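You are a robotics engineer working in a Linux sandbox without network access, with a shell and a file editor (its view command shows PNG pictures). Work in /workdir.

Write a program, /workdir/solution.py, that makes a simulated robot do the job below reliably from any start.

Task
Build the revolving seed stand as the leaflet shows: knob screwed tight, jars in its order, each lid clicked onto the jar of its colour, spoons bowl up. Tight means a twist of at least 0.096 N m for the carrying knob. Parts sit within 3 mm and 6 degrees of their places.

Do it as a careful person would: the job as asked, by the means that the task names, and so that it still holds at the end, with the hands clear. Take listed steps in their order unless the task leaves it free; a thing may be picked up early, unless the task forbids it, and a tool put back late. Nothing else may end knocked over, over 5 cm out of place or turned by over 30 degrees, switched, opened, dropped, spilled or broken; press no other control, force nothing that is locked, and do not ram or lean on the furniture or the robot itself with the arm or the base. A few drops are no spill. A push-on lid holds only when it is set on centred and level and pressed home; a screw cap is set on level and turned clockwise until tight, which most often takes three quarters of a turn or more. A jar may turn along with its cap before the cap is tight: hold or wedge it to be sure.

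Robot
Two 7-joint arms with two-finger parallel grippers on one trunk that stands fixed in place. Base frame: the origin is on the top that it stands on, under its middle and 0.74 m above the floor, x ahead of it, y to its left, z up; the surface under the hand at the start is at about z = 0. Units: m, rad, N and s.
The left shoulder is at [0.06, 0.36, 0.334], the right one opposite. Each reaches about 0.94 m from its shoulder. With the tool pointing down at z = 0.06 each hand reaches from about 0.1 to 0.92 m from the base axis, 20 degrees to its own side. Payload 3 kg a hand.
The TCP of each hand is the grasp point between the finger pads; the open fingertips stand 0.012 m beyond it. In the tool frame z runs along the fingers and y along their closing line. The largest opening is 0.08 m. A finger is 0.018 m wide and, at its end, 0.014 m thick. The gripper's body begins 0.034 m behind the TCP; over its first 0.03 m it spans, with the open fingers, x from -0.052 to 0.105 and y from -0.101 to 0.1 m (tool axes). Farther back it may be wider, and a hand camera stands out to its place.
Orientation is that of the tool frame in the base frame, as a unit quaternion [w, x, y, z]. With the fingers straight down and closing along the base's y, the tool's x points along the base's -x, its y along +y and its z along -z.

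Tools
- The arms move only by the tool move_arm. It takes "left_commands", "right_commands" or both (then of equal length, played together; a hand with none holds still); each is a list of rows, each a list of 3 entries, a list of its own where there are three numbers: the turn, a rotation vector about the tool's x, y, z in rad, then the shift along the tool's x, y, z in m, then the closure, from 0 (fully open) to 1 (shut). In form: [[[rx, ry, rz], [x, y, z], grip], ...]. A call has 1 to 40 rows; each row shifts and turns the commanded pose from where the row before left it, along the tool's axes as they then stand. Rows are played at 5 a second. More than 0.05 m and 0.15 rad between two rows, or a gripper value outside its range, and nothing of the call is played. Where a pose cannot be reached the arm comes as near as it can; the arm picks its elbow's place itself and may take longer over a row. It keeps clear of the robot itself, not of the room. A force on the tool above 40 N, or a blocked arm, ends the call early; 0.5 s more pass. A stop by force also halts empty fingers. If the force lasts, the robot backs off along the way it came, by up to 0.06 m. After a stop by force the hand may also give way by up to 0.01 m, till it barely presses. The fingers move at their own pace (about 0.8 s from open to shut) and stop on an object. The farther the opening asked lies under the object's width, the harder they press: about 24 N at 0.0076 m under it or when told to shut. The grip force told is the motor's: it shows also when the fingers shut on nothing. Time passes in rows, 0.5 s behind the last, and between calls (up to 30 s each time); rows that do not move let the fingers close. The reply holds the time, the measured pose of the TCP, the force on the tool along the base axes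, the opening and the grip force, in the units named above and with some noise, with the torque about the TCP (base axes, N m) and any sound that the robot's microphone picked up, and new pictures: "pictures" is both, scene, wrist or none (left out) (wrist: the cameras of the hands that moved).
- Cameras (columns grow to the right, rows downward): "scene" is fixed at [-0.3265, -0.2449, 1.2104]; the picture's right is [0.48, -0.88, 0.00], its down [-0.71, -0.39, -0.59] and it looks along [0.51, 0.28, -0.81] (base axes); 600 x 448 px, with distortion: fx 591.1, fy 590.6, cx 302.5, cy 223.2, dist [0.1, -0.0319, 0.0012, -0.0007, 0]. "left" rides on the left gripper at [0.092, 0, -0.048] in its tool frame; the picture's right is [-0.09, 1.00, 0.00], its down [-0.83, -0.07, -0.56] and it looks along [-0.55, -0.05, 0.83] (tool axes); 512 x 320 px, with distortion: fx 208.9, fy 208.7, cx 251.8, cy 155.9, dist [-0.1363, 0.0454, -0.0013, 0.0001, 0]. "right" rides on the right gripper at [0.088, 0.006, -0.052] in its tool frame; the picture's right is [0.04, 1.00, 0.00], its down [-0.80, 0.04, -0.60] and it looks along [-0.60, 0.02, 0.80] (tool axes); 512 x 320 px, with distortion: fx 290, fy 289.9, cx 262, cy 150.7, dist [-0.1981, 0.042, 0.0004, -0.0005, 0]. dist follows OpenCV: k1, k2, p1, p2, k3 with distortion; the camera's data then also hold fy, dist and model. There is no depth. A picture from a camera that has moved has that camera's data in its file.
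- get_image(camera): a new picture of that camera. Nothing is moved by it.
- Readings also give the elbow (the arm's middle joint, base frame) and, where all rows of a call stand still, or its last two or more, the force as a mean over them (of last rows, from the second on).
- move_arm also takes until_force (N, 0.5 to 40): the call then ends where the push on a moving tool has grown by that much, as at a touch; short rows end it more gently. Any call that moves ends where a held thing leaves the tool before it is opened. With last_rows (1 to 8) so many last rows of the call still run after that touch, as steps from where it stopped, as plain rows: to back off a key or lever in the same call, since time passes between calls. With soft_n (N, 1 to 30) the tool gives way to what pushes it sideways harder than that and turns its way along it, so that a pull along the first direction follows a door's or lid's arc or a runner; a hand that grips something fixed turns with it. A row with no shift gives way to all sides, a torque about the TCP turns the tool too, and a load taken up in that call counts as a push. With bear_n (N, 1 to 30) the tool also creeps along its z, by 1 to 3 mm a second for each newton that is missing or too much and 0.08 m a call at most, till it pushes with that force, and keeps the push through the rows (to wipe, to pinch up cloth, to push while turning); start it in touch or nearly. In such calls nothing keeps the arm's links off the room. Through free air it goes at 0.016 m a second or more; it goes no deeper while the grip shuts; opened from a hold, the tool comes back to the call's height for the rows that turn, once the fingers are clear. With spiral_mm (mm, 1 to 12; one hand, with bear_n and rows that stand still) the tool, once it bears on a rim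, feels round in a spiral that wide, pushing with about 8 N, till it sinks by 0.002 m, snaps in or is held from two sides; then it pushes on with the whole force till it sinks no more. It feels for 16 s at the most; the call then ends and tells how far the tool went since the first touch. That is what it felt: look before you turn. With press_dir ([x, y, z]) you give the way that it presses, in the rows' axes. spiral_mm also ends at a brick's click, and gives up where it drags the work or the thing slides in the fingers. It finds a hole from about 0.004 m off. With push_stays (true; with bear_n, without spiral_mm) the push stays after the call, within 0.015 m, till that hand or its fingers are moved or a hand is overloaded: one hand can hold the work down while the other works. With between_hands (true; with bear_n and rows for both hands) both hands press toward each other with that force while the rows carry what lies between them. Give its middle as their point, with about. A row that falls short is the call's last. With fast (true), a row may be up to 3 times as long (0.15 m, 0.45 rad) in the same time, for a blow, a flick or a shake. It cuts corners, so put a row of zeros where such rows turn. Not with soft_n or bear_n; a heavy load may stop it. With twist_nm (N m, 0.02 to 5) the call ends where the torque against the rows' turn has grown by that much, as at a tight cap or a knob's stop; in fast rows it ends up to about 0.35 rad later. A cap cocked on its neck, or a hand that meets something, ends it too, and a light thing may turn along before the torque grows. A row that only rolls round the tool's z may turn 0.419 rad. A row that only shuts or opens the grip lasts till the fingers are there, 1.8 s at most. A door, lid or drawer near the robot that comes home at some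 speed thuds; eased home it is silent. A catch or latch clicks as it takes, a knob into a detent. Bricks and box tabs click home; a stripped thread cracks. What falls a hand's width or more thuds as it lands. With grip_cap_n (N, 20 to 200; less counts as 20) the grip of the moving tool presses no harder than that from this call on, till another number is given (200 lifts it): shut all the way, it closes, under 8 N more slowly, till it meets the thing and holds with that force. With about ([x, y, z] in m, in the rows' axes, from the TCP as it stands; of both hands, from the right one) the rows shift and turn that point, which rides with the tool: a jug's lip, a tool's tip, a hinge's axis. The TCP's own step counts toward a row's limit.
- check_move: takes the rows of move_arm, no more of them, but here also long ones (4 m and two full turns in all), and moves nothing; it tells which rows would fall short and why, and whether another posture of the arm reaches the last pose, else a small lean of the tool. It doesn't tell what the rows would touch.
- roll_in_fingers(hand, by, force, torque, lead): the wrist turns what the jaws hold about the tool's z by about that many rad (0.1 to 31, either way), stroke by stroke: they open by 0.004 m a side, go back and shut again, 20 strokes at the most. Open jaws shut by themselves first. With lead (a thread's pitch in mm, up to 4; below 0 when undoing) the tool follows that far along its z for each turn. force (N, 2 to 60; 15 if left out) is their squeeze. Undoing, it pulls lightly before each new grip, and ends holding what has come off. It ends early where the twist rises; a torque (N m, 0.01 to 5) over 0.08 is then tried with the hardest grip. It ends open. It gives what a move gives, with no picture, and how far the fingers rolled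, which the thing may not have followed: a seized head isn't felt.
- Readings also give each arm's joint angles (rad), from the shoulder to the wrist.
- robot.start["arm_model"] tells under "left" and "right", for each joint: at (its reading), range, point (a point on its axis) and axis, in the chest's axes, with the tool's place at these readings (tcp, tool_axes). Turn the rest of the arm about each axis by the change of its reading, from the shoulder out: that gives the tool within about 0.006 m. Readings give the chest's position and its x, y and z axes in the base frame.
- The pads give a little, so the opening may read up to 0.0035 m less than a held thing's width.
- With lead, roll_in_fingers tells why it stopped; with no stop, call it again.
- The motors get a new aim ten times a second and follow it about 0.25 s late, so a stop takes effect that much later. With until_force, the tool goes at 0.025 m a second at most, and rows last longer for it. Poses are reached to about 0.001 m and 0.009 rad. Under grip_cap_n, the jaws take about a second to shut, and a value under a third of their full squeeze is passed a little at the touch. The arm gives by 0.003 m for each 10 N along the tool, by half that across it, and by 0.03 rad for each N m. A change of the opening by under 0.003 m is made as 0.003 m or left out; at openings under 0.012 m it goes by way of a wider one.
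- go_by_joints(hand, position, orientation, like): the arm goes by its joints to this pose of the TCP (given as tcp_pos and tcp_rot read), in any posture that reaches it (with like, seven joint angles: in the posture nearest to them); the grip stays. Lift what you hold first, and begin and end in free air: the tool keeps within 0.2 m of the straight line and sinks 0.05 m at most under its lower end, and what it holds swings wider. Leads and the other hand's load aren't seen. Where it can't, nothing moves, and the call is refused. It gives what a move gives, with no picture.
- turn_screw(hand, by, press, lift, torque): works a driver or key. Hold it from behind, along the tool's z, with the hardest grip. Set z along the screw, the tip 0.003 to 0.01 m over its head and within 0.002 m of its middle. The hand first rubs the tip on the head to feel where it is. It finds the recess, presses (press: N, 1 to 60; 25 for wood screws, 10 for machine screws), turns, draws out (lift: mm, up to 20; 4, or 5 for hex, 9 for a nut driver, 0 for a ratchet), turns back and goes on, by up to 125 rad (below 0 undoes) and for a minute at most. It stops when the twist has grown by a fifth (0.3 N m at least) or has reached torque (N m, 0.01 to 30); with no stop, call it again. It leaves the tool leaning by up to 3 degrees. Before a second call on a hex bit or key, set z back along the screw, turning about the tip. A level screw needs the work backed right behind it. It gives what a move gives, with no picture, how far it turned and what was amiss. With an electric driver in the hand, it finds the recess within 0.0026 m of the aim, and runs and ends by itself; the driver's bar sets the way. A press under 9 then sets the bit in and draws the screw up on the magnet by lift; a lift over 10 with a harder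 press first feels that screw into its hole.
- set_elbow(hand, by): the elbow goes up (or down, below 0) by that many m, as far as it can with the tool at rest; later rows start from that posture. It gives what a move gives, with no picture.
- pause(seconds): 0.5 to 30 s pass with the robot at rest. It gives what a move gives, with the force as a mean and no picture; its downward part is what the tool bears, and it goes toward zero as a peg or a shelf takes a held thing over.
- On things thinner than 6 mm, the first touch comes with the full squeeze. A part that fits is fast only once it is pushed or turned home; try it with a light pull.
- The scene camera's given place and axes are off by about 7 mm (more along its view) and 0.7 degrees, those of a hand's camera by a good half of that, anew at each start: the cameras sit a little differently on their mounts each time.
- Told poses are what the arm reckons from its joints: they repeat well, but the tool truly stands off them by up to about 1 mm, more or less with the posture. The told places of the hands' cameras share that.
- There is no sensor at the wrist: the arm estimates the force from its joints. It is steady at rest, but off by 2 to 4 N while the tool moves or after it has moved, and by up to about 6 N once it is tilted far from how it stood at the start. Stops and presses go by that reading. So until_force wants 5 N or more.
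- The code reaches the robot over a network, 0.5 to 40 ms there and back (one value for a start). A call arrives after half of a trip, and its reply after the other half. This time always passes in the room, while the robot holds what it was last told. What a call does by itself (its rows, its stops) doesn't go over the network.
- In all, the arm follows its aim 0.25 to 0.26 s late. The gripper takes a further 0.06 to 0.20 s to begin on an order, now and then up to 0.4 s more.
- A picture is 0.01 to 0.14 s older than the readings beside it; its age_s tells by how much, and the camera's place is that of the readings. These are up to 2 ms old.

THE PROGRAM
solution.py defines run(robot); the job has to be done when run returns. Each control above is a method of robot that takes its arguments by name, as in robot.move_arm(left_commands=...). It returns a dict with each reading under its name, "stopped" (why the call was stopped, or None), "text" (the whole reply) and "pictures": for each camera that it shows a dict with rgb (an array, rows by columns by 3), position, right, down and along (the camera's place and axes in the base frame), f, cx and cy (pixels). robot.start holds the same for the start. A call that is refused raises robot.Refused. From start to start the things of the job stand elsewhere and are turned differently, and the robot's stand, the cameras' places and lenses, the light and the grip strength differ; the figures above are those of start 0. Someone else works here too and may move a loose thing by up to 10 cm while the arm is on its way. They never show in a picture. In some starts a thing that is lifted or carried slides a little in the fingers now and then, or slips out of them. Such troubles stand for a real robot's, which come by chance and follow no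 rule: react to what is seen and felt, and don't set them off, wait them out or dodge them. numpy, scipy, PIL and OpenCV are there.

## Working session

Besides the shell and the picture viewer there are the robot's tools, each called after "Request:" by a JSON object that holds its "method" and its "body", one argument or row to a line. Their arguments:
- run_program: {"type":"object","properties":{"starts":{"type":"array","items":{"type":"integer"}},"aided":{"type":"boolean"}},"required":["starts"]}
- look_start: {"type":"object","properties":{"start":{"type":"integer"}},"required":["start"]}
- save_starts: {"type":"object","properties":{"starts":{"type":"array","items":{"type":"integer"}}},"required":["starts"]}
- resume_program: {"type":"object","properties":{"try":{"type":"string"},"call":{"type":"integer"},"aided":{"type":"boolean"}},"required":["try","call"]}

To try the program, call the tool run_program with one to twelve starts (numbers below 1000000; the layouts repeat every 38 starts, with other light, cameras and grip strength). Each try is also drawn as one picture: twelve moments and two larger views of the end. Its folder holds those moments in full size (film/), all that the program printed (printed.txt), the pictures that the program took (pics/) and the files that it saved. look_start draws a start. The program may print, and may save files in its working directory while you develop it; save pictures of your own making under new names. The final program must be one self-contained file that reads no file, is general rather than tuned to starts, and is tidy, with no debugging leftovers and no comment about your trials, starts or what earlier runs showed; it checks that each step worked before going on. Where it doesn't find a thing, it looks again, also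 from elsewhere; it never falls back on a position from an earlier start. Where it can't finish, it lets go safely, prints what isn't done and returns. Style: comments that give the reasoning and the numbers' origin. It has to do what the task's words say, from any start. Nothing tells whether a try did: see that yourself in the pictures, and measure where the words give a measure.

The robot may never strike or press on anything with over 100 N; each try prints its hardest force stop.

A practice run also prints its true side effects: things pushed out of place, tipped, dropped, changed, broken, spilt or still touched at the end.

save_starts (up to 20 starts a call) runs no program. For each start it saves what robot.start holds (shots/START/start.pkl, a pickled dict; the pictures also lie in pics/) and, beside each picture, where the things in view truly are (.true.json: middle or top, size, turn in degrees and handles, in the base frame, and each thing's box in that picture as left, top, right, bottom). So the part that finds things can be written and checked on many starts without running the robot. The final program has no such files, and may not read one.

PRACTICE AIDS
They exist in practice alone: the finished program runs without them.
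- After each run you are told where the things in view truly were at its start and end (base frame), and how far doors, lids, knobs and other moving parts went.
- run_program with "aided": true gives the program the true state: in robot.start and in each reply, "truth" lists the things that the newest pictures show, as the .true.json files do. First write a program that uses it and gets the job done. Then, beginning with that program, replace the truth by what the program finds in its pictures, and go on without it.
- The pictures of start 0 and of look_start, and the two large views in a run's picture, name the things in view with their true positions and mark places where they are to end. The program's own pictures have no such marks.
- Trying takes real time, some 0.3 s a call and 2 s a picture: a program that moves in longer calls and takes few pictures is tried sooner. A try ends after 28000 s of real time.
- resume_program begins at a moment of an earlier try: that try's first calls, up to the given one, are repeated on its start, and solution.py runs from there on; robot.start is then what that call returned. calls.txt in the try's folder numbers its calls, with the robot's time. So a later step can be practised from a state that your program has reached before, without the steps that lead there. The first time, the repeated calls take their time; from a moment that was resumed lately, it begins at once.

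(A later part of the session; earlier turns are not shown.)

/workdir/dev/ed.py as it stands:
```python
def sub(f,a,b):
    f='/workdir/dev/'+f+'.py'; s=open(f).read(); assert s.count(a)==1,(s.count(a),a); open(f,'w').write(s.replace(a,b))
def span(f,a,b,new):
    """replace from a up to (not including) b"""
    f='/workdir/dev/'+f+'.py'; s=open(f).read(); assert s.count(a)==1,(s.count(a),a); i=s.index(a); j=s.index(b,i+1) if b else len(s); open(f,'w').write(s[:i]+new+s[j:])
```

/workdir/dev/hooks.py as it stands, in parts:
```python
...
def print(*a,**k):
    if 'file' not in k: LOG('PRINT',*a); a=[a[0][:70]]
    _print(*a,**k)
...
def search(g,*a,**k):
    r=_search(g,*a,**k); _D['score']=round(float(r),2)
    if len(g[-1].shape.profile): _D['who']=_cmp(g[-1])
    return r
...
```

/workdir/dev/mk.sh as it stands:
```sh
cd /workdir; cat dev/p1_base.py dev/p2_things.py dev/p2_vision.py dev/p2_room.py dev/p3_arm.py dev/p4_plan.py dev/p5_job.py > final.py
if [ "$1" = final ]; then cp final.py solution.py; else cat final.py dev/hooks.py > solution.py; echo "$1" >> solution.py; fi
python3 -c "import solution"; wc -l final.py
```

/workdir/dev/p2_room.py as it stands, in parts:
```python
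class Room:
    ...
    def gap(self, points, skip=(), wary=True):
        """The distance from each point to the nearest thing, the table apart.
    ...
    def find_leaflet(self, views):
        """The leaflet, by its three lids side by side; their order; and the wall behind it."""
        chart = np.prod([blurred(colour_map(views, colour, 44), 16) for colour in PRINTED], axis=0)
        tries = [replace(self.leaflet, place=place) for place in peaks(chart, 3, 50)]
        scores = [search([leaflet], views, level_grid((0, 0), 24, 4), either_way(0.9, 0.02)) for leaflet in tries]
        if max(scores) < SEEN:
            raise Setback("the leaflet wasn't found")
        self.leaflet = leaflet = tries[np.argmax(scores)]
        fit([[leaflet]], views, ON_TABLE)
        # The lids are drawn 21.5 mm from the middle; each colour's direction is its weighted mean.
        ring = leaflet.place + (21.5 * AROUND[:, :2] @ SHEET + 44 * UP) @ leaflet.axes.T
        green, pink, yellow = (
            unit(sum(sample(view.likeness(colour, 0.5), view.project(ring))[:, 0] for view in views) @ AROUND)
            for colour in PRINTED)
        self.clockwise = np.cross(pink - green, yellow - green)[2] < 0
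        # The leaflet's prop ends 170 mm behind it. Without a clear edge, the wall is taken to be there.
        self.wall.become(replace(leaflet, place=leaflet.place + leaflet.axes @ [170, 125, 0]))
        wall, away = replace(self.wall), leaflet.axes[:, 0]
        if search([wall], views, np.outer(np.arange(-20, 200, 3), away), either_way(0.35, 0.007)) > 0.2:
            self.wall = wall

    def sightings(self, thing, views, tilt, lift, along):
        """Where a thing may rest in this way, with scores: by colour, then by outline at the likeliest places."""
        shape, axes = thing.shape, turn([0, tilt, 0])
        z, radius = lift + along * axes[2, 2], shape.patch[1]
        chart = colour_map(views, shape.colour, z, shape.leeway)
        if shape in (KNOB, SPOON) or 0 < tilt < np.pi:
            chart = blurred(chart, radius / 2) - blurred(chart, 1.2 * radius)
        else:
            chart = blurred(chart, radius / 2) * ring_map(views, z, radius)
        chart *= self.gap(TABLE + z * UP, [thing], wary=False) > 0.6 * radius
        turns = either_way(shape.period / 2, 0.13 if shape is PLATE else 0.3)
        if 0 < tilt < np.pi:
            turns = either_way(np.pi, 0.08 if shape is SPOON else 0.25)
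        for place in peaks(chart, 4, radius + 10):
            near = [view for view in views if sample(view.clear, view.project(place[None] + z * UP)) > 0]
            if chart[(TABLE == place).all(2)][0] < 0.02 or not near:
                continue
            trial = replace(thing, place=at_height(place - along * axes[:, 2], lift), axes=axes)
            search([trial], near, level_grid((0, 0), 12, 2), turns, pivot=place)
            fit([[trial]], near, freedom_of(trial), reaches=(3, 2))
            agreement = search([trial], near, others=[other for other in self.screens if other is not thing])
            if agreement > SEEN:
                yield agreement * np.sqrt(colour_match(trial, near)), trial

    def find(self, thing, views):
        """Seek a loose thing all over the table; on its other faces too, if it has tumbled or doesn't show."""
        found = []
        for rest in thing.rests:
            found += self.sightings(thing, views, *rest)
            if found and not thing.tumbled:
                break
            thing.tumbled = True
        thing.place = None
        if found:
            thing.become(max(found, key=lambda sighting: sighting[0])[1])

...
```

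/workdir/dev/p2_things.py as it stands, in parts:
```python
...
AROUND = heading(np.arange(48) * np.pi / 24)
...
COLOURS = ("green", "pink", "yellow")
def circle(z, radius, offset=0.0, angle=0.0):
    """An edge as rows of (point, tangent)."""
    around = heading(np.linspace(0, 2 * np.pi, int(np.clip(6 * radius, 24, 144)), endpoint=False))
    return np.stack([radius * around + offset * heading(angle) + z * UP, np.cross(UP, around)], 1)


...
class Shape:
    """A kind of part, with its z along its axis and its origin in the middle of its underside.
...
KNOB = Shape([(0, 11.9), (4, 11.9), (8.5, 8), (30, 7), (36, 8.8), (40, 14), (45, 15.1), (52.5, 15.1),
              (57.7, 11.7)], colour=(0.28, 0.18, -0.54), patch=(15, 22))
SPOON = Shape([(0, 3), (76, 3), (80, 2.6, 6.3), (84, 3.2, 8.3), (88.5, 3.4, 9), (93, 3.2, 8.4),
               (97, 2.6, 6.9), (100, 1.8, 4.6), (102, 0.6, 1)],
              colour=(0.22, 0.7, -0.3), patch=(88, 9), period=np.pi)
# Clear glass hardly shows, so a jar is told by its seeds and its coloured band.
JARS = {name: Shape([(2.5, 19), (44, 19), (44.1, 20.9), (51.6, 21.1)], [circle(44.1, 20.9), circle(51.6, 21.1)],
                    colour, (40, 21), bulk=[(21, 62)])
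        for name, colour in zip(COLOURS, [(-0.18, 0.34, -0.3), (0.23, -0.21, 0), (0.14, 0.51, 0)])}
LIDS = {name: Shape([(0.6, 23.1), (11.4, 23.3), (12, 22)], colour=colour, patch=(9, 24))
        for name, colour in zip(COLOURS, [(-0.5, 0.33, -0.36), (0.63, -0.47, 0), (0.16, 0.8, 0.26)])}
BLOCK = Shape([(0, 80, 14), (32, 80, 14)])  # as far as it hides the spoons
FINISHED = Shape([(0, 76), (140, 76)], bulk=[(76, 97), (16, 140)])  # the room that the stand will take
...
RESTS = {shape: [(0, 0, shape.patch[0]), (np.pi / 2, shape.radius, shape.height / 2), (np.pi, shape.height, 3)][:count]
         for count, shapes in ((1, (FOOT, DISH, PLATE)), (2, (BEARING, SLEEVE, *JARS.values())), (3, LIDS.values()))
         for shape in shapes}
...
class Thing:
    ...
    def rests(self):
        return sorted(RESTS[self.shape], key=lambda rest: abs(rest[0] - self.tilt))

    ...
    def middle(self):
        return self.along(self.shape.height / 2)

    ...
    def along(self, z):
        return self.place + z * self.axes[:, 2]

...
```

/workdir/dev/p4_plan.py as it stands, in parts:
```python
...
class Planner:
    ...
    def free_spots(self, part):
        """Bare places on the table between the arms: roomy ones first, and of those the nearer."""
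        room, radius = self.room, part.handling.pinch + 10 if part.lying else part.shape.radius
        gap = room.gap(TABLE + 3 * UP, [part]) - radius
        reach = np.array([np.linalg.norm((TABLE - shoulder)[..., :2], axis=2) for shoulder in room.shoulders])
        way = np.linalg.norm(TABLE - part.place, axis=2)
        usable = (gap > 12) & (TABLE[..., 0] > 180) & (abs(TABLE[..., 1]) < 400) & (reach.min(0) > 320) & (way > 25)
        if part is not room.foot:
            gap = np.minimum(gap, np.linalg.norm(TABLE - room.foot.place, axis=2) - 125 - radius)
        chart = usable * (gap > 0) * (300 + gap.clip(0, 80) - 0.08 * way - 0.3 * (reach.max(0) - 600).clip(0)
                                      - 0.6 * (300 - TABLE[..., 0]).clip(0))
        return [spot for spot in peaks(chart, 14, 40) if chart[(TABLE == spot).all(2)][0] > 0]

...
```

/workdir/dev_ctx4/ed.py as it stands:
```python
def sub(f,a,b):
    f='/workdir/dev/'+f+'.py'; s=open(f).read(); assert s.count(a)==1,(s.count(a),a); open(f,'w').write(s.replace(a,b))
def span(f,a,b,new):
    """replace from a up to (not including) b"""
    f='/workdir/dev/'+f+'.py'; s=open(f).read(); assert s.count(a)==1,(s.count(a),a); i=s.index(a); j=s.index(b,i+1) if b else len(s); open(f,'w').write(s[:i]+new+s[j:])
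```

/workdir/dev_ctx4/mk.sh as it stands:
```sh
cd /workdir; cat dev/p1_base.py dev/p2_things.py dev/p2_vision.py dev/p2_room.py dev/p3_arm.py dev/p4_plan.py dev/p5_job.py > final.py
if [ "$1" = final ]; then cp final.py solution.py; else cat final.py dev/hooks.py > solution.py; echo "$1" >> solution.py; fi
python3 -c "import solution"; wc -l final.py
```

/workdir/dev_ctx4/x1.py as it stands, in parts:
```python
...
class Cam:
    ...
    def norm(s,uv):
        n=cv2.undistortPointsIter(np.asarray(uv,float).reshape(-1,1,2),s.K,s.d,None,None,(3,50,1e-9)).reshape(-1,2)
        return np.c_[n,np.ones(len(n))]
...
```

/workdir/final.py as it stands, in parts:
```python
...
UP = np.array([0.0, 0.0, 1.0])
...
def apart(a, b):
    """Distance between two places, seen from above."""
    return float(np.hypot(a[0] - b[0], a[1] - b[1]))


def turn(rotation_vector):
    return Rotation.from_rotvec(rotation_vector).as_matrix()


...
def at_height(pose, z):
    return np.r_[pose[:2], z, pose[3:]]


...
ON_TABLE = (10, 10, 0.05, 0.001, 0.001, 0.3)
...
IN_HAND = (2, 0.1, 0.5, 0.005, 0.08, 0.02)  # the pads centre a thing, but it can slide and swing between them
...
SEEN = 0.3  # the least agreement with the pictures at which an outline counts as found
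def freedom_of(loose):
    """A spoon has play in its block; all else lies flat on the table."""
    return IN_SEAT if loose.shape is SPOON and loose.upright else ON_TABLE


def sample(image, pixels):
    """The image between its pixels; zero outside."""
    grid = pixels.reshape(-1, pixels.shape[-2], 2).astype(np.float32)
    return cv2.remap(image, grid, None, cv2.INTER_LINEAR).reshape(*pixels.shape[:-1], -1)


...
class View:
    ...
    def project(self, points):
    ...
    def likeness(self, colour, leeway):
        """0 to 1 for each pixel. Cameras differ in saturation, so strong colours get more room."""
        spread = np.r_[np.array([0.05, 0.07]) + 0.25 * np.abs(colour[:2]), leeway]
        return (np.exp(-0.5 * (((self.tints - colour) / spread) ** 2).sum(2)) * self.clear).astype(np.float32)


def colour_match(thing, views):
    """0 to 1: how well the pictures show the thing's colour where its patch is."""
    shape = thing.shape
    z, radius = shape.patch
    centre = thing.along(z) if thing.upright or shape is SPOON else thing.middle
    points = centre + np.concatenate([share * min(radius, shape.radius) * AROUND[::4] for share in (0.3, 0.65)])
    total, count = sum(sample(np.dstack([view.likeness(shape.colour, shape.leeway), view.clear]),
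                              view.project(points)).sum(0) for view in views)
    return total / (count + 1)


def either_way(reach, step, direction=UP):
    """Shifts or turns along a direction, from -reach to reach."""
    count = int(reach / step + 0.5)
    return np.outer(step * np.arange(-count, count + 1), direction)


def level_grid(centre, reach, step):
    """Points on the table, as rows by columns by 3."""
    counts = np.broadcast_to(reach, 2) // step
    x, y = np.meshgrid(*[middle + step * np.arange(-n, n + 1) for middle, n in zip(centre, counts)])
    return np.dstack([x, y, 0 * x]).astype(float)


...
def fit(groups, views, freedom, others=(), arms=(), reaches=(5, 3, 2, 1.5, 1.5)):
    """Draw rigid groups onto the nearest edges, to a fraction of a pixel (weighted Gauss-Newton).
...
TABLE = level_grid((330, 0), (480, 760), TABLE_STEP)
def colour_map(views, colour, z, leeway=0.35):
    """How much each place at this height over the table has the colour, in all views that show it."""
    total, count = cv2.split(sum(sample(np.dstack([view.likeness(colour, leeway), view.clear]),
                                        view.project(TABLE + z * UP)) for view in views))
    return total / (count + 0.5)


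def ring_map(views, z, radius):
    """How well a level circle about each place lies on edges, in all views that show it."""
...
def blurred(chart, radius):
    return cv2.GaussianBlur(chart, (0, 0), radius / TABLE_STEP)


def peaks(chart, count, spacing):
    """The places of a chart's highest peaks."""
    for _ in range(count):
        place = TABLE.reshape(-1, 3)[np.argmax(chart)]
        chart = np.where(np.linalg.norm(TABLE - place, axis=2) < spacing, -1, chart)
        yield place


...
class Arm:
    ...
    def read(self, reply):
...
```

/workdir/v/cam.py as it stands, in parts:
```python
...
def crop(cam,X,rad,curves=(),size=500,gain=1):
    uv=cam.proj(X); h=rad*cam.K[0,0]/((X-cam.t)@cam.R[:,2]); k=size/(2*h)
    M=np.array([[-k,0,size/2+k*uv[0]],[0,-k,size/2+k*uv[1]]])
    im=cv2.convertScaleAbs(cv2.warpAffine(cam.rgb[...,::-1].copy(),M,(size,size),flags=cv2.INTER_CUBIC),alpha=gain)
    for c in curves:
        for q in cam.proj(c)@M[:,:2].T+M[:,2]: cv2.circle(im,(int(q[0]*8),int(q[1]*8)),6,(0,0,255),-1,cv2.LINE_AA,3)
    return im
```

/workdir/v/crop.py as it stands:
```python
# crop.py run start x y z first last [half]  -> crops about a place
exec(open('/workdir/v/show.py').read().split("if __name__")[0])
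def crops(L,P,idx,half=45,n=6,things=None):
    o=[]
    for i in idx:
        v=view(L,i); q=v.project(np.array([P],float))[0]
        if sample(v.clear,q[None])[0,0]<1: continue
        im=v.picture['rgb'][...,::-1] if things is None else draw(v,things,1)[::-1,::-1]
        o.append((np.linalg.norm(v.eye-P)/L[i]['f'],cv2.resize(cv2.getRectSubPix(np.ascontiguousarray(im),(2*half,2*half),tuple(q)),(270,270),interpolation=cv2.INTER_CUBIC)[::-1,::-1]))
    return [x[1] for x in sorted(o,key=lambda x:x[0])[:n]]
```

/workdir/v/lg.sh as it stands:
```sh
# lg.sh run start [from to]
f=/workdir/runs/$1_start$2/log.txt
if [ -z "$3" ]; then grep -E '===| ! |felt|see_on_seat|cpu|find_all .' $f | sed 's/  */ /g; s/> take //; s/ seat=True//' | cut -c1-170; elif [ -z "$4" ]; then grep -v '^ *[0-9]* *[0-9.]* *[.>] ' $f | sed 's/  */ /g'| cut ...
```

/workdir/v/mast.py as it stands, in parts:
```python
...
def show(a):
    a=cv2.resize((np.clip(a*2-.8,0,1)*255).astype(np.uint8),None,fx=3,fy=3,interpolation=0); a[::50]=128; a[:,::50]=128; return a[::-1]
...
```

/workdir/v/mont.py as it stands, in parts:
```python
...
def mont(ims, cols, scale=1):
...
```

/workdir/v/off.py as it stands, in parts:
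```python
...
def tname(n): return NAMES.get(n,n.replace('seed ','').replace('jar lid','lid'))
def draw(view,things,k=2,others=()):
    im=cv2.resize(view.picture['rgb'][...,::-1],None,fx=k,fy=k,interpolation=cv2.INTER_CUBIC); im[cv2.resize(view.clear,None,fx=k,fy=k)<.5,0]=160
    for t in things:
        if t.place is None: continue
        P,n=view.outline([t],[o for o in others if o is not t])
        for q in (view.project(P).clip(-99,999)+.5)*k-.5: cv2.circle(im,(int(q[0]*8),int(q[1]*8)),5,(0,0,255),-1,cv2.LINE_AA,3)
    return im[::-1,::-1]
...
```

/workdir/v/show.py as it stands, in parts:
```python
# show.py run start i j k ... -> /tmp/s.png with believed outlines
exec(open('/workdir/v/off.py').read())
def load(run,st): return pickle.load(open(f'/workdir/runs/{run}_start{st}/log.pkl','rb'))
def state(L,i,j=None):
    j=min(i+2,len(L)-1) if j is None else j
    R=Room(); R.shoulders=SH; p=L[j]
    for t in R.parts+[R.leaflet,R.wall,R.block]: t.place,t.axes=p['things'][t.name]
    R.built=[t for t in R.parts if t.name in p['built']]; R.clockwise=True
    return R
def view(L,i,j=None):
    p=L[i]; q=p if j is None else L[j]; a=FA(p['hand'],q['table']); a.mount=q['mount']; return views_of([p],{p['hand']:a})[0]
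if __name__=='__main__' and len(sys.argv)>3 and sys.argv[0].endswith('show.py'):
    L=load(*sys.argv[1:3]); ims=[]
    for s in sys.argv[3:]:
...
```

```bash
cd /workdir && export OMP_NUM_THREADS=1 && cat > v/t_sight.py <<'E'
# t_sight.py run start first last [names...]: sightings in these pictures
exec(open('/workdir/v/show.py').read().split("if __name__")[0])
def sight(run,st,a,b,names,all_rests=True):
    L=load(run,st); b=b%len(L); a=a%len(L); j=min(b+1,len(L)-1); R=state(L,b,j)
    last={h:next((k for k in range(j,len(L)) if L[k]['hand']==h),None) for h in('left','right')}
    V=[view(L,i,last[L[i]['hand']]) for i in range(a,b+1)]
    T=[(tname(t['name']),np.array(t['centre'])*1000) for p in L[a:b+1] for t in p['truth'] or []]
    for t in R.parts:
        if names and t.name not in names: continue
        s=t.name; t0=time.time()
        for rest in t.rests[:3 if all_rests else 1]:
            o=sorted(R.sightings(t,V,*rest),key=lambda x:-x[0])[:2]
            s+=f' | t{rest[0]:.1f} '+' '.join(f"{sc:.2f}(c{colour_match(x,V):.2f},e{min([apart(x.middle,c) for n,c in T if t.name.startswith(n)]+[999]):.0f})" for sc,x in o)
        print(s,f'{time.time()-t0:.1f}s')
if __name__=='__main__' and len(sys.argv)>4: sight(sys.argv[1],sys.argv[2],int(sys.argv[3]),int(sys.argv[4]),sys.argv[5:])
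E
python3 v/t_sight.py 027 0 -10 -1 "pink jar" "yellow jar"; python3 v/t_sight.py 027 5 -10 -1 "spoon 3"; python3 v/t_sight.py 027 1 0 11
```

```text
pink jar | t0.0  | t1.6 0.32(c0.63,e1) 0.30(c0.70,e16) 1.4s
yellow jar | t0.0 0.37(c0.52,e2) 0.24(c0.35,e375) | t1.6 0.24(c0.49,e7) 1.9s
spoon 3 | t0.0  | t1.6 0.37(c0.32,e2) 3.1s
foot | t0.0 0.58(c0.78,e1) 0.7s
bearing | t0.0 0.60(c0.75,e1) | t1.6 0.27(c0.69,e7) 1.2s
dish | t0.0 0.64(c0.82,e1) 0.5s
sleeve | t0.0 0.58(c0.45,e0) | t1.6 0.45(c0.44,e0) 0.22(c0.51,e324) 1.4s
plate | t0.0 0.50(c0.66,e1) 1.3s
knob | t1.5 0.58(c0.62,e1) 0.26(c0.68,e16) | t0.0  1.6s
green jar | t0.0 0.56(c0.68,e1) | t1.6 0.32(c0.56,e7) 0.19(c0.42,e22) 2.2s
pink jar | t0.0 0.44(c0.76,e1) | t1.6  1.8s
yellow jar | t0.0 0.45(c0.65,e1) | t1.6 0.26(c0.62,e6) 2.3s
green lid | t0.0 0.63(c0.57,e0) | t1.6 0.20(c0.44,e11) | t3.1 0.63(c0.57,e0) 1.9s
pink lid | t0.0 0.69(c0.86,e0) | t1.6 0.39(c0.77,e10) | t3.1 0.69(c0.85,e0) 1.8s
yellow lid | t0.0 0.61(c0.56,e1) | t1.6 0.29(c0.51,e10) 0.19(c0.34,e319) | t3.1 0.62(c0.57,e1) 2.5s
spoon 1 | t0.0 0.53(c0.51,e2) | t1.6 0.01(c0.00,e282) 3.3s
spoon 2 | t0.0 0.52(c0.47,e2) | t1.6 0.01(c0.00,e282) 3.2s
spoon 3 | t0.0 0.49(c0.45,e1) | t1.6 0.01(c0.00,e282) 3.1s
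```

```bash
cd /workdir && export OMP_NUM_THREADS=1 && cat > /tmp/a.py <<'E'
exec(open('/workdir/v/crop.py').read())
def big(v,P,things,half=40,k=4):
    q=v.project(np.array([P],float))[0]
    im=np.ascontiguousarray(draw(v,things,k)[::-1,::-1]); return cv2.getRectSubPix(im,(2*half*k,2*half*k),tuple((q+.5)*k))[::-1,::-1]
L=load('027',0); n=len(L); R=state(L,n-1); V=[view(L,i) for i in range(n-10,n)]
t=R.jars[1]; o=sorted(R.sightings(t,V,*RESTS[t.shape][1]),key=lambda x:-x[0]); ims=[]
near=[v for v in V if sample(v.clear,v.project(o[0][1].middle[None]))>0]
for sc,x in o[:2]:
    print(sc,x.place,x.yaw,[round(search([x],[v]),2) for v in near]); ims+=[big(v,x.middle,[x]) for v in near[:4]]
t=R.jars[2]; o=sorted(R.sightings(t,V,*RESTS[t.shape][0]),key=lambda x:-x[0])
for sc,x in o[:2]:
    near=[v for v in V if sample(v.clear,v.project(x.middle[None]))>0]
    print(sc,x.place,[round(search([x],[v]),2) for v in near]); ims+=[big(v,x.middle,[x]) for v in near[:2]]
cv2.imwrite('/tmp/s.png',mont(ims,4,1))
E
python3 /tmp/a.py
```

```text
0.3162403075464045 [499.86  83.49  21.  ] -0.9813871094178037 [np.float64(0.39), np.float64(0.33), np.float64(0.47), np.float64(0.33), np.float64(0.28), np.float64(0.21)]
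0.29934759556332075 [525.22  44.93  21.  ] 2.218125952862432 [np.float64(0.38), np.float64(0.39), np.float64(0.33), np.float64(0.24), np.float64(0.29), np.float64(0.23)]
0.37108256924969674 [ 361.72 -167.68    0.  ] [np.float64(0.43), np.float64(0.46), np.float64(0.46), np.float64(0.34), np.float64(0.46), np.float64(0.44), np.float64(0.47)]
0.23538555567497407 [196.05 167.11  -0.  ] [np.float64(0.04), np.float64(0.28), np.float64(0.6), np.float64(0.64), np.float64(0.2), np.float64(0.09), np.float64(0.25)]
```

View /tmp/s.png

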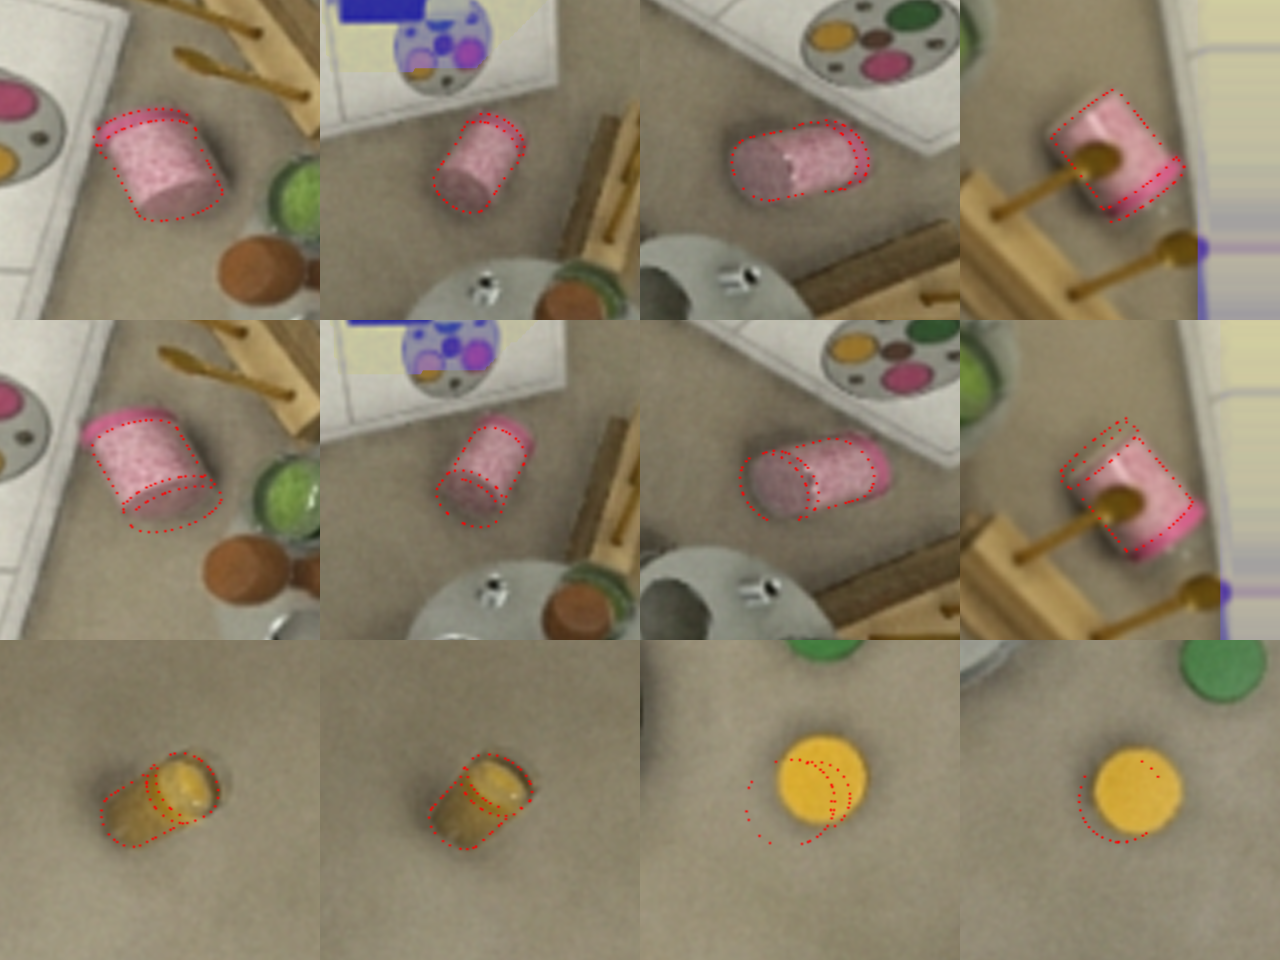

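```bash
cd /workdir && export OMP_NUM_THREADS=1 && cat > /tmp/e.py <<'E'
import sys; sys.path.insert(0,'/workdir/dev')
from ed import *
R='p2_room'
span(R,"    def sightings(","    def find(self",'''    def sightings(self, thing, views, tilt, lift, along):
        """Where a thing may rest in this way, with scores: by colour, then by outline at the likeliest places."""
        shape, lying = thing.shape, 0 < tilt < np.pi
        z, radius = lift + along * np.cos(tilt), shape.patch[1]
        chart = colour_map(views, shape.colour, z, shape.leeway)
        if lying or shape in (KNOB, SPOON):
            chart = blurred(chart, radius / 2) - blurred(chart, 1.2 * radius)
        else:
            chart = blurred(chart, radius / 2) * ring_map(views, z, radius)
        chart *= self.gap(TABLE + z * UP, [thing], wary=False) > 0.6 * radius
        turns = either_way(np.pi / 2 if lying else shape.period / 2, min(8 / max(radius, along * lying), 0.3))
        others = [other for other in self.screens if other is not thing]
        for place, yaw in itertools.product(peaks(chart, 4, radius + 10, 0.02), (0, np.pi)[:1 + lying]):
            near = [view for view in views if sample(view.clear, view.project(place[None] + z * UP)) > 0]
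            if not near:
                continue
            axes = turn(yaw * UP) @ turn([0, tilt, 0])
            trial = replace(thing, place=at_height(place - along * axes[:, 2], lift), axes=axes)
            search([trial], near, level_grid((0, 0), 12, 2), turns, pivot=place)
            fit([[trial]], near, freedom_of(trial), reaches=(3, 2))
            agreement = search([trial], near, others=others)
            if agreement > SEEN and self.gap(trial.middle, [thing], wary=False) > 0.6 * shape.profile[0, 1]:
                match = colour_match(trial, near)
                if match > 0.1:
                    yield agreement * np.sqrt(match), trial

''')
V='p2_vision'
span(V,"def peaks(",None,'''def peaks(chart, count, spacing, least=0):
    """The places of a chart's highest peaks."""
    for _ in range(count):
        if chart.max() <= least:
            break
        place = TABLE.reshape(-1, 3)[np.argmax(chart)]
        chart = np.where(np.linalg.norm(TABLE - place, axis=2) < spacing, -1, chart)
        yield place
''')
span(V,"def colour_match","def either_way",'''def colour_match(thing, views):
    """0 to 1: how well the pictures show a thing's colour. Of a lying jar that is the band's, which tells its ends."""
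    shape, colour, (z, radius) = thing.shape, thing.shape.colour, thing.shape.patch
    centre = thing.along(z) if thing.upright or shape is SPOON else thing.middle
    if thing.lying and shape in BANDS:
        centre, radius, colour = thing.along(48) + 21 * UP, 3, BANDS[shape]
    points = centre + np.concatenate([share * min(radius, shape.radius) * AROUND[::4] for share in (0.3, 0.65)])
    total, count = sum(sample(np.dstack([view.likeness(colour, shape.leeway), view.clear]),
                              view.project(points)).sum(0) for view in views)
    return total / (count + 1)


''')
sub(R,"if max(scores) < SEEN:","if max(scores, default=0) < SEEN:")
sub('p4_plan',"return [spot for spot in peaks(chart, 14, 40) if chart[(TABLE == spot).all(2)][0] > 0]","return list(peaks(chart, 14, 40))")
T='p2_things'
sub(T,"BLOCK = Shape(","BANDS = {JARS[name]: LIDS[name].colour for name in COLOURS}\nBLOCK = Shape(")
sub(T,''', [circle(44.1, 20.9), circle(51.6, 21.1)],
                    colour,''',''',
                    [circle(2.5, 19), circle(44.1, 20.9), circle(51.6, 21.1)], colour,''')
E
python3 /tmp/e.py; python3 v/t_sight.py 027 0 -10 -1 "pink jar" "yellow jar"; cat > /tmp/a.py <<'E'
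exec(open('/workdir/v/crop.py').read())
col=JARS['pink'].colour
M={'old':Shape([(44.1, 20.9), (51.6, 21.1)], [circle(51.6, 21.1)], col, (40, 21), bulk=[(21, 62)]),'new':JARS['pink'],
 'n2':Shape([(2.5, 19), (44, 19), (44.1, 20.9), (51.6, 21.1)], [circle(51.6, 21.1)], col, (40, 21), bulk=[(21, 62)]),
 'n3':Shape([(2, 19.5), (45, 19.5), (45.1, 21.2), (51.6, 21.2)], [circle(45.1,21.2),circle(51.6, 21.2)], col, (40, 21), bulk=[(21, 62)]),
 'n4':Shape([(3, 18.5), (44, 18.5), (44.1, 21.2), (51.6, 21.2)], [circle(44.1,21.2),circle(51.6, 21.2)], col, (40, 21), bulk=[(21, 62)])}
res={(m,k):[] for m in M for k in('far','near','hand')}
for run,st in (('027',0),('027',1),('027',5),('027',7),('025',15)):
    L=load(run,st)
    for i,p in enumerate(L):
        if i<18: continue
        R=state(L,i,i); v=None
        for j in R.jars:
            if j.place is None or j in R.built: continue
            T=[t for t in p['truth'] or [] if tname(t['name'])==j.name]
            held=p['load']==j.name
            if not T or (not held and (i%4 and apart(j.place,p['tcp'])>10 or j.place[2]>3)) or apart(np.array(T[0]['centre'])*1000,j.middle)>6: continue
            v=v or view(L,i)
            if sample(v.clear,v.project(j.middle[None]))<1 and not held: continue
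            for m,s in M.items():
                t=replace(j,shape=s)
                if held:
                    g=Thing('g',Shape(),v.arm.tcp,turn(np.arctan2(-p['axes'][0,1],p['axes'][1,1])*UP)); fit([[g,t]],[v],IN_HAND,reaches=(9,6,4,3,2,1.5))
                else: fit([[t]],[v],ON_TABLE)
                k='hand' if held else 'near' if np.linalg.norm(v.eye-t.middle)<250 else 'far'
                res[m,k].append((search([t],[v]),apart(t.middle,np.array(T[0]['centre'])*1000),abs(np.degrees(t.tilt)-T[0]['tilt'])))
for k,r in res.items(): r=np.array(r); print(k,len(r),'score',np.percentile(r[:,0],[0,10,50]),'err',np.percentile(r[:,1],[50,90]),'tilt',np.percentile(r[:,2],[50,90]))
E
python3 /tmp/a.py
```

```text
pink jar | t0.0  | t1.6 0.33(c0.71,e3) 0.33(c0.75,e1) 1.6s
yellow jar | t0.0 0.37(c0.52,e2) 0.24(c0.35,e375) | t1.6  2.1s
('old', 'far') 76 score [0.   0.41 0.55] err [1.6  2.75] tilt [0.   0.01]
('old', 'near') 52 score [0.22 0.44 0.59] err [0.95 1.78] tilt [0.01 0.01]
('old', 'hand') 50 score [0.3  0.5  0.63] err [0.88 1.43] tilt [0.38 0.95]
('new', 'far') 76 score [0.04 0.4  0.54] err [1.51 2.91] tilt [0.   0.01]
('new', 'near') 52 score [0.23 0.39 0.53] err [0.92 2.03] tilt [0.01 0.02]
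('new', 'hand') 50 score [0.26 0.32 0.6 ] err [0.78 1.51] tilt [0.34 0.99]
('n2', 'far') 76 score [0.04 0.41 0.53] err [1.6  2.79] tilt [0.   0.01]
('n2', 'near') 52 score [0.25 0.41 0.52] err [0.92 1.98] tilt [0.01 0.01]
('n2', 'hand') 50 score [0.29 0.4  0.58] err [0.81 1.51] tilt [0.38 0.92]
('n3', 'far') 76 score [0.04 0.41 0.53] err [1.6  2.74] tilt [0.   0.01]
('n3', 'near') 52 score [0.23 0.42 0.53] err [0.83 1.67] tilt [0.01 0.01]
('n3', 'hand') 50 score [0.24 0.36 0.59] err [1.19 1.8 ] tilt [0.7  1.27]
('n4', 'far') 76 score [0.04 0.41 0.54] err [1.61 2.81] tilt [0.01 0.01]
('n4', 'near') 52 score [0.25 0.42 0.54] err [0.89 1.69] tilt [0.01 0.02]
('n4', 'hand') 50 score [0.27 0.35 0.58] err [0.68 1.36] tilt [0.65 1.06]
```

```bash
cd /workdir && export OMP_NUM_THREADS=1 && cat > /tmp/e.py <<'E'
import sys; sys.path.insert(0,'/workdir/dev')
from ed import *
R='p2_room'
sub(R,"chart *= self.gap(TABLE + z * UP, [thing]","chart *= self.gap(TABLE + (z if shape is SPOON else 0) * UP, [thing]")
span(R,"            if agreement > SEEN and self.gap","    def find(self",'''            if agreement > SEEN and (match := colour_match(trial, near)) > 0.1:
                yield agreement * np.sqrt(match), trial

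''')
sub('p2_things',''',
                    [circle(2.5, 19), circle(44.1, 20.9), circle(51.6, 21.1)], colour,''',''', [circle(51.6, 21.1)],
                    colour,''')
E
python3 /tmp/e.py; python3 v/t_sight.py 027 0 -10 -1 "pink jar" "yellow jar"; python3 v/t_sight.py 027 5 -10 -1 "spoon 3"; python3 v/t_sight.py 027 7 0 11 | cut -c1-60;  sh dev/mk.sh "MOST_ATTEMPTS=12; DROPS={'sleeve':(50,1.3),'green jar':(75,1.1),'spoon 1':(110,0.5),'spoon 3':(110,0.5)}"
```

```text
pink jar | t0.0  | t1.6 0.35(c0.66,e2) 0.34(c0.68,e3) 1.8s
yellow jar | t0.0 0.38(c0.52,e2) | t1.6 0.10(c0.10,e6) 1.8s
spoon 3 | t0.0  | t1.6 0.36(c0.31,e2) 3.6s
foot | t0.0 0.40(c0.37,e1) 0.7s
bearing | t0.0 0.61(c0.53,e0) | t1.6 0.22(c0.41,e645) 1.1s
dish | t0.0 0.50(c0.61,e0) 0.7s
sleeve | t0.0 0.62(c0.52,e1) | t1.6 0.48(c0.52,e2) 0.47(c0.5
plate | t0.0 0.60(c0.65,e1) 2.0s
knob | t1.5 0.56(c0.58,e0) 0.31(c0.57,e1) | t0.0  1.6s
green jar | t0.0 0.45(c0.43,e1) | t1.6 0.13(c0.12,e1) 0.13(c
pink jar | t0.0 0.59(c0.77,e1) | t1.6  1.8s
yellow jar | t0.0 0.55(c0.60,e1) | t1.6 0.25(c0.31,e2) 0.17(
green lid | t0.0 0.63(c0.51,e1) | t1.6 0.21(c0.40,e11) 0.20(
pink lid | t0.0 0.69(c0.84,e1) | t1.6 0.26(c0.62,e16) 0.26(c
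yellow lid | t0.0 0.51(c0.42,e0) | t1.6 0.18(c0.22,e191) 0.1
spoon 1 | t0.0 0.49(c0.42,e0) | t1.6  3.0s
spoon 2 | t0.0 0.49(c0.38,e1) | t1.6  3.1s
spoon 3 | t0.0 0.49(c0.46,e0) | t1.6  3.1s
1639 final.py
```

Request:
{"method": "run_program", "body": {
  "starts": [7,1],
  "aided": true
}}

```text
start 7: the program ran to its end; ended at 2361 s after 2465 calls; force stops 0; side effects: none; picture: runs/028_start7/film.png
truly, at the start (base frame, m): iron stand foot middle [0.322, 0.034, 0.043], turned -99.0 degrees; thrust bearing middle [0.14, 0.03, 0.003], turned 45.0 degrees; turning dish middle [0.508, 0.264, 0.007], turned 89.0 degrees; spacer sleeve middle [0.174, 0.128, 0.005], turned 70.0 degrees; jar plate middle [0.247, 0.461, 0.008], turned 6.0 degrees; green seed jar middle [0.287, 0.134, 0.029], turned -166.0 degrees; yellow seed jar middle [0.055, -0.139, 0.029], turned 157.0 degrees; pink seed jar middle [0.323, -0.222, 0.029], turned -177.0 degrees; seed spoon middle [0.489, -0.08, 0.057], turned -107.0 degrees; seed spoon middle [0.474, -0.128, 0.057], turned -107.0 degrees; seed spoon middle [0.46, -0.176, 0.057], turned -107.0 degrees; carrying knob middle [0.468, 0.136, 0.012], turned -46.0 degrees; green jar lid middle [0.225, -0.128, 0.004], turned -120.0 degrees; yellow jar lid middle [0.225, -0.224, 0.004], turned -23.0 degrees; pink jar lid middle [0.49, 0.041, 0.004], turned 12.0 degrees; leaflet middle [0.678, 0.029, 0.131], turned -103.0 degrees
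truly, at the end (base frame, m): iron stand foot middle [0.322, 0.033, 0.043], turned -99.0 degrees; turning dish middle [0.322, 0.033, 0.033], turned 74.0 degrees; jar plate middle [0.322, 0.034, 0.067], turned 10.0 degrees; green seed jar middle [0.362, 0.019, 0.059], turned -32.0 degrees; yellow seed jar middle [0.315, 0.075, 0.059], turned -146.0 degrees; pink seed jar middle [0.288, 0.007, 0.059], turned 77.0 degrees; seed spoon middle [0.331, -0.019, 0.079], turned -133.0 degrees; seed spoon middle [0.271, 0.053, 0.079], turned 1.0 degrees; seed spoon middle [0.363, 0.069, 0.079], turned 35.0 degrees; carrying knob middle [0.322, 0.033, 0.107], turned -38.0 degrees; green jar lid middle [0.362, 0.019, 0.088], turned -132.0 degrees; yellow jar lid middle [0.315, 0.075, 0.088], turned -22.0 degrees; pink jar lid middle [0.288, 0.007, 0.088], turned -79.0 degrees; steel canister lid middle [0.562, -0.482, 0.098], turned 140.0 degrees; steel canister middle [0.562, -0.483, 0.051], turned 140.0 degrees
Setback: the bearing isn't home.
Setback: the sleeve slipped out of the fingers.
Setback: the green jar isn't where it was.
Setback: the sleeve isn't home.
The knob is tight: it bore 0.32 N m.
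Setback: test drop.
Setback: test drop.
Setback: the spoon 1 slipped out of the fingers.
Setback: the spoon 1 sits badly in the fingers.
Setback: the spoon 1 isn't seen on the stand.
Setback: test drop.
Setback: the spoon 3 isn't home.
The stand is built.

start 1: the program ran to its end; ended at 2007 s after 1960 calls; force stops 0; side effects: none; picture: runs/028_start1/film.png
truly, at the start (base frame, m): iron stand foot middle [0.366, 0.052, 0.041], turned -66.0 degrees; thrust bearing middle [0.438, 0.146, 0.001], turned -23.0 degrees; turning dish middle [0.255, 0.476, 0.005], turned -105.0 degrees; spacer sleeve middle [0.134, -0.054, 0.003], turned 13.0 degrees; jar plate middle [0.331, 0.23, 0.006], turned 78.0 degrees; green seed jar middle [0.234, 0.036, 0.027], turned -53.0 degrees; yellow seed jar middle [0.385, -0.086, 0.027], turned 112.0 degrees; pink seed jar middle [0.378, -0.177, 0.027], turned -161.0 degrees; seed spoon middle [0.518, -0.065, 0.055], turned -93.0 degrees; seed spoon middle [0.515, -0.115, 0.055], turned -93.0 degrees; seed spoon middle [0.512, -0.165, 0.055], turned -74.0 degrees; carrying knob middle [0.479, 0.085, 0.01], turned 5.0 degrees; green jar lid middle [0.189, -0.044, 0.002], turned 100.0 degrees; yellow jar lid middle [0.134, 0.112, 0.002], turned 174.0 degrees; pink jar lid middle [0.453, -0.308, 0.002], turned -105.0 degrees; steel canister lid middle [0.765, -0.376, 0.096], turned -163.0 degrees
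truly, at the end (base frame, m): iron stand foot middle [0.366, 0.053, 0.041], turned -67.0 degrees; seed spoon middle [0.418, 0.042, 0.077], turned 64.0 degrees
Setback: the left arm finds no clear way.
The knob is tight: it bore 0.40 N m.
Setback: test drop.
Setback: test drop.
Setback: the spoon 2 isn't where it was.
Setback: the spoon 2's seat has moved out of reach.
Setback: the spoon 2 isn't seen on the stand.
Setback: the spoon 2 isn't home.
Setback: test drop.
The stand is built.
```

```bash
cd /workdir && sh v/lg.sh 028 7 | cut -c1-190
```

```text
 78 85.6 === bearing right [139.8 30.3 16.5 0.5 0.7] -> [321.9 33.8 32.8 -0.5 0.7]
 127 144.0 < lower felt -0.4
 137 150.8 < see_on_seat True 0.83 bearing[321.6 32.9 20.7]t1.4 err[-0.3 -1. 0.9]T1
 137 150.8 ! drive_home the bearing isn't home score 0.82 bearing[321.5 32.9 20.7]t1.4 err[-0.4 -1. 0.9]T1
 172 183.0 < see_on_seat True 0.77 bearing[322.5 33.5 19.4]t1.2 err[ 0.4 -0.5 -0.4]T1
 176 191.1 === bearing right [322.2 33.3 35.6 -0.5 0.7] -> [321.9 33. 32.8 -0.5 0.7]
 186 207.2 < lower felt -0.6
 196 213.6 < see_on_seat True 0.82 bearing[321.7 32.8 17.8]t1.4 err[-0.2 -1.3 -0. ]T0
 237 267.0 === dish left [507.7 263.3 19.9 -1.6 0.7] -> [321.7 32.9 46.4 -0.3 0.7]
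 257 293.8 < lower felt -1.7
 267 300.1 < see_on_seat True 0.64 dish[321.5 32.5 24.4]t0.6 err[-0.4 -0.6 -1.6]T0
 291 306.0 === sleeve right [173.3 128. 15. 0. 0. ] -> [321.2 33.7 59.5 -0.3 0. ]
 301 321.6 ! TEST DROP sleeve [375. 291. 50. -0.79 1.3 ] 2.576744186046695
 303 324.4 ! advance the sleeve slipped out of the fingers score 0.48 sleeve[174.1 126.9 35.1]t0.5 err[ 0.1 -0.1 0.8]T0
 340 363.1 < see_on_seat False 0.13 sleeve[317.6 28.5 44.7]t0.4 err[ 100.6 -148.5 43.4]T90
 408 386.0 === green jar right [285.6 133.2 57. 2.4 0. ] -> [363. 255. 57. 0. 0.] seat=False
 411 395.9 ! see_part the green jar isn't where it was score 0.02 green jar[278.7 126.5 0. ]t0.0 err[-58.3 -42.5 0.2]T0
 446 430.1 < see_on_seat False 0.11 sleeve[326.8 27.7 45.6]t0.7 err[ 109.7 -149.3 44.3]T90
 491 455.9 === sleeve right [216.1 175.3 13.5 2.2 0. ] -> [375. 282. 23.6 -0.3 1. ] seat=False
 540 513.1 === sleeve right [381.2 280.3 15. 0.3 0. ] -> [321.2 32.3 59.5 -0.3 0. ]
 568 547.8 < lower felt -0.4
 578 553.9 < see_on_seat True 0.66 sleeve[321.2 33.1 41.5]t2.2 err[-0.5 0. -1.8]T0
 578 553.9 ! drive_home the sleeve isn't home score 0.63 sleeve[321.5 33.1 40.9]t2.2 err[-0.2 0. -2.4]T0
 613 585.2 < see_on_seat True 0.7 sleeve[321.7 32.4 42.7]t0.6 err[-0.4 -0.6 -0.6]T0
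 623 592.6 === sleeve right [320.4 31.9 58. -0.3 0. ] -> [321.7 32.5 59.5 -0.3 0. ]
 632 606.5 < lower felt -1.5
 642 613.0 < see_on_seat True 0.64 sleeve[321.1 32.9 42.9]t1.7 err[-0.6 -0. -0.4]T0
 666 627.0 === plate left [246.1 460.1 20. -0.3 0.7] -> [321.8 32.7 79.6 0. 0.7]
 684 651.8 < lower felt 0.2
 694 658.0 < see_on_seat True 0.61 plate[321. 32.8 59.7]t0.3 err[-0.9 -0.2 0.7]T0
 743 665.9 === knob left [467. 135. 15.2 -2.4 0. ] -> [465. 255. 15.2 1. 0. ] seat=False
 838 720.1 === knob left [477.1 240.1 16.2 -3.7 -0.4] -> [462. 264. 47.2 -1. 1.1] seat=False
 885 770.3 === knob left [460.7 265.4 48. 0.5 0. ] -> [321.2 33. 127.8 0.5 0. ]
1031 1037.7 < screw felt -1.0
1041 1043.6 < see_on_seat True 0.76 knob[321.1 33.4 79.6]t0.5 err[-0.7 0.5 -0.6]T0
1059 1050.1 === green jar right [335.9 167.7 57. 0.8 0. ] -> [360.3 16. 86.3 -0.6 0. ]
1069 1065.9 ! TEST DROP green jar [462. 264. 75. -1.05 1.1 ] 2.139181636906486
1074 1076.5 ! advance test drop score 0.62 green jar[336.6 168. 34.7]t0.2 err[-0.5 -0.1 0.9]T0
1108 1109.9 < see_on_seat False 0.12 green jar[360.2 10. 62.4]t2.4 err[-111.8 -234.2 72.5]T90
1165 1132.8 === green jar left [482. 229. 21. -1. 0.8] -> [444. 267. 50. -2.4 -0.8] seat=False
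1213 1176.8 === green jar left [443.5 266.3 57. 0.5 0. ] -> [360.6 15. 86.3 -0.3 0. ]
1240 1211.0 < lower felt 0.2
1250 1217.2 < see_on_seat True 0.7 green jar[359.6 15.4 29.5]t0.1 err[-1.4 -0.6 -0.5]T0
1265 1224.5 === pink jar left [ 323.4 -221.8 57. -0.5 0. ] -> [286.2 7.7 86.3 -2.4 0. ]
1292 1263.7 < lower felt 1.3
1302 1270.1 < see_on_seat True 0.75 pink jar[286. 6.7 29.7]t0.2 err[-1. 0.8 -0.3]T0
1339 1278.9 === yellow jar left [ 53.1 -139.3 57. -2.6 -0.4] -> [316.8 76.1 86.3 -1.3 -0.4]
1366 1321.4 < lower felt 0.5
1376 1330.8 < see_on_seat True 0.43 yellow jar[315.5 74.3 29.6]t0.4 err[-0.4 0.5 -0.4]T0
1392 1338.2 === green lid left [ 224.4 -129.1 13.5 0. 0. ] -> [360.5 16.4 96.5 -0.2 0. ]
1427 1379.6 < click felt 0.5
1437 1386.3 < see_on_seat True 0.61 green lid[360.1 17. 83.8]t0.3 err[-1. 0.1 -0.2]T0
1450 1393.7 === pink lid left [488.6 39.9 13.5 -0.8 0. ] -> [285.3 7.4 96.5 -2.4 0. ]
1480 1428.3 < click felt 0.2
1490 1434.8 < see_on_seat True 0.62 pink lid[287.4 8.7 83.7]t0.9 err[-0.5 -0.2 -0.3]T0
1500 1443.4 === yellow lid left [ 224.1 -224.7 13.5 -1.3 0. ] -> [316.7 75.9 96.5 -1.3 0. ]
1531 1482.2 < click felt 1.2
1541 1488.7 < see_on_seat True 0.63 yellow lid[316.2 76.1 84.2]t1.2 err[-0.9 0.2 0.2]T0
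1551 1495.2 === spoon 1 right [ 474.1 -128.9 79.4 1. 0. ] -> [270.8 54.6 100.8 -0.4 0. ]
1566 1510.1 ! TEST DROP spoon 1 [ 330. -186. 110. 1.05 0.5 ] 1.0606871541259324
1571 1517.0 ! advance test drop score 0.6 spoon 1[ 475.2 -126.4 43. ]t0.5 err[0.1 1.2 0.2]T1
1605 1547.4 < see_on_seat False 0.08 spoon 1[269.9 59.8 26.9]t0.6 err[-219.3 139.4 19.1]T0
1686 1580.4 === spoon 1 left [ 396.3 -199.4 12. 0.4 0. ] -> [ 330. -186. 12. -0.5 0. ] seat=False
1754 1650.2 === spoon 1 right [ 330.1 -186.3 14.7 2.6 -0.4] -> [261.1 57. 94.3 2.9 1.1]
1772 1672.2 ! approach the spoon 1 slipped out of the fingers score 0.65 spoon 1[ 268.8 -151.1 38.6]t90.5 err[-4.2 3.2 0.3]T90
1808 1705.8 < see_on_seat False 0.07 spoon 1[268.5 58. 67.5]t1.4 err[-220.4 139.2 59.7]T0
1898 1739.7 === spoon 1 left [ 382.3 -196.9 12. -0.4 0. ] -> [ 336. -192. 12. -0.5 0. ] seat=False
1965 1806.7 === spoon 1 right [ 336.2 -193. 14.7 2.6 -0.4] -> [262.1 59.9 94.3 2.6 1.1]
1986 1834.7 ! see_load the spoon 1 sits badly in the fingers score 0.12 spoon 1[274.4 54.7 87.9]t1.6 err[-2.1 0. 1. ]T4
2028 1887.1 < see_on_seat False 0.06 spoon 1[269.6 58.6 32.9]t0.1 err[-55.4 245.7 81.1]T90
2073 1928.9 === spoon 1 right [ 336.2 -193.5 14.7 2.6 -0.4] -> [262.2 59.8 94.3 2.6 1.1]
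2097 1965.7 < lower felt 2.0
2107 1972.2 < see_on_seat False 0.36 spoon 1[271.1 54.5 32.8]t0.3 err[-1.2 0.5 3. ]T0
2107 1972.2 ! drive_home the spoon 1 isn't seen on the stand score 0.36 spoon 1[271.1 54.5 32.8]t0.3 err[-1.2 0.5 3. ]T0
2142 2006.6 < see_on_seat True 0.52 spoon 1[271.9 53.4 29. ]t0.1 err[-0.1 -0.7 -0.8]T0
2146 2017.0 === spoon 1 right [271.9 53.3 100.5 -0.4 0. ] -> [271.3 52.4 100.8 -0.4 0. ]
2160 2033.5 < lower felt -0.4
2170 2040.2 < see_on_seat True 0.49 spoon 1[272.5 53.6 31. ]t0.7 err[-0.1 -1.2 1.2]T0
2182 2048.2 === spoon 2 right [ 459. -177.3 79.5 1.3 0. ] -> [365.6 65.2 100.8 3.8 0. ]
2236 2110.0 < lower felt 0.3
2246 2116.0 < see_on_seat True 0.54 spoon 2[363.1 68.6 30.7]t1.0 err[-0.7 -0.3 0.9]T0
2258 2127.0 === spoon 3 right [487.4 -81.1 79.5 1.3 0. ] -> [328.8 -20.5 100.8 1.7 0. ]
2272 2143.1 ! TEST DROP spoon 3 [459. 255. 110. 2.36 0.5 ] 1.9805053694071642
2277 2152.2 ! advance test drop score 0.71 spoon 3[488.2 -79.3 43.4]t0.7 err[-1.1 0.2 0.6]T0
2311 2186.3 < see_on_seat False 0.1 spoon 3[326.2 -17.6 61.4]t0.8 err[ 54.5 -68.5 31.6]T3
2354 2220.8 === spoon 3 right [427.2 267.9 14.8 2.4 0.8] -> [330.4 -32.4 94.3 1.6 -0.8]
2376 2255.4 < lower felt 1.3
2386 2261.6 < see_on_seat True 0.47 spoon 3[331.5 -17.9 30.2]t0.6 err[0.1 1.4 0.4]T4
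2386 2261.6 ! drive_home the spoon 3 isn't home score 0.54 knob[321.9 32.4 79.8]t0.1 err[-0.1 -0.6 -0.2]T0
2421 2301.2 < see_on_seat True 0.5 spoon 3[331. -18.5 28.1]t0.8 err[-0.5 1. -1.8]T4
2425 2311.0 === spoon 3 left [330.3 -17.8 99.5 -1.4 0. ] -> [330.6 -20.6 100.8 -1.4 0. ]
2438 2325.7 < lower felt -1.0
2448 2332.9 < see_on_seat True 0.64 spoon 3[329.7 -20.2 29.8]t2.9 err[-1.1 1.3 -0.3]T4
2462 2349.9 < see_on_seat True 0.61 green lid[360.5 19.2 84.4]t1.3 err[-1.6 0.2 0.6]T0
2462 2349.9 < see_on_seat True 0.65 pink lid[287.7 6.7 84.1]t1.1 err[-0.4 -0.3 0.3]T0
2462 2349.9 < see_on_seat True 0.68 yellow lid[314. 75.2 84.1]t0.2 err[-1. 0.2 0.3]T0
2462 2349.9 < see_on_seat True 0.52 spoon 1[270.2 52.4 30.9]t0.2 err[-0.6 -0.6 1.1]T0
2462 2349.9 < see_on_seat True 0.68 spoon 2[362.7 68.3 31.5]t0.6 err[-0.8 -0.8 1.7]T0
2462 2349.9 < see_on_seat True 0.58 spoon 3[329.3 -20.6 30.4]t2.9 err[-1.6 0.9 0.5]T4
2465 2360.5 < cpu 233
```

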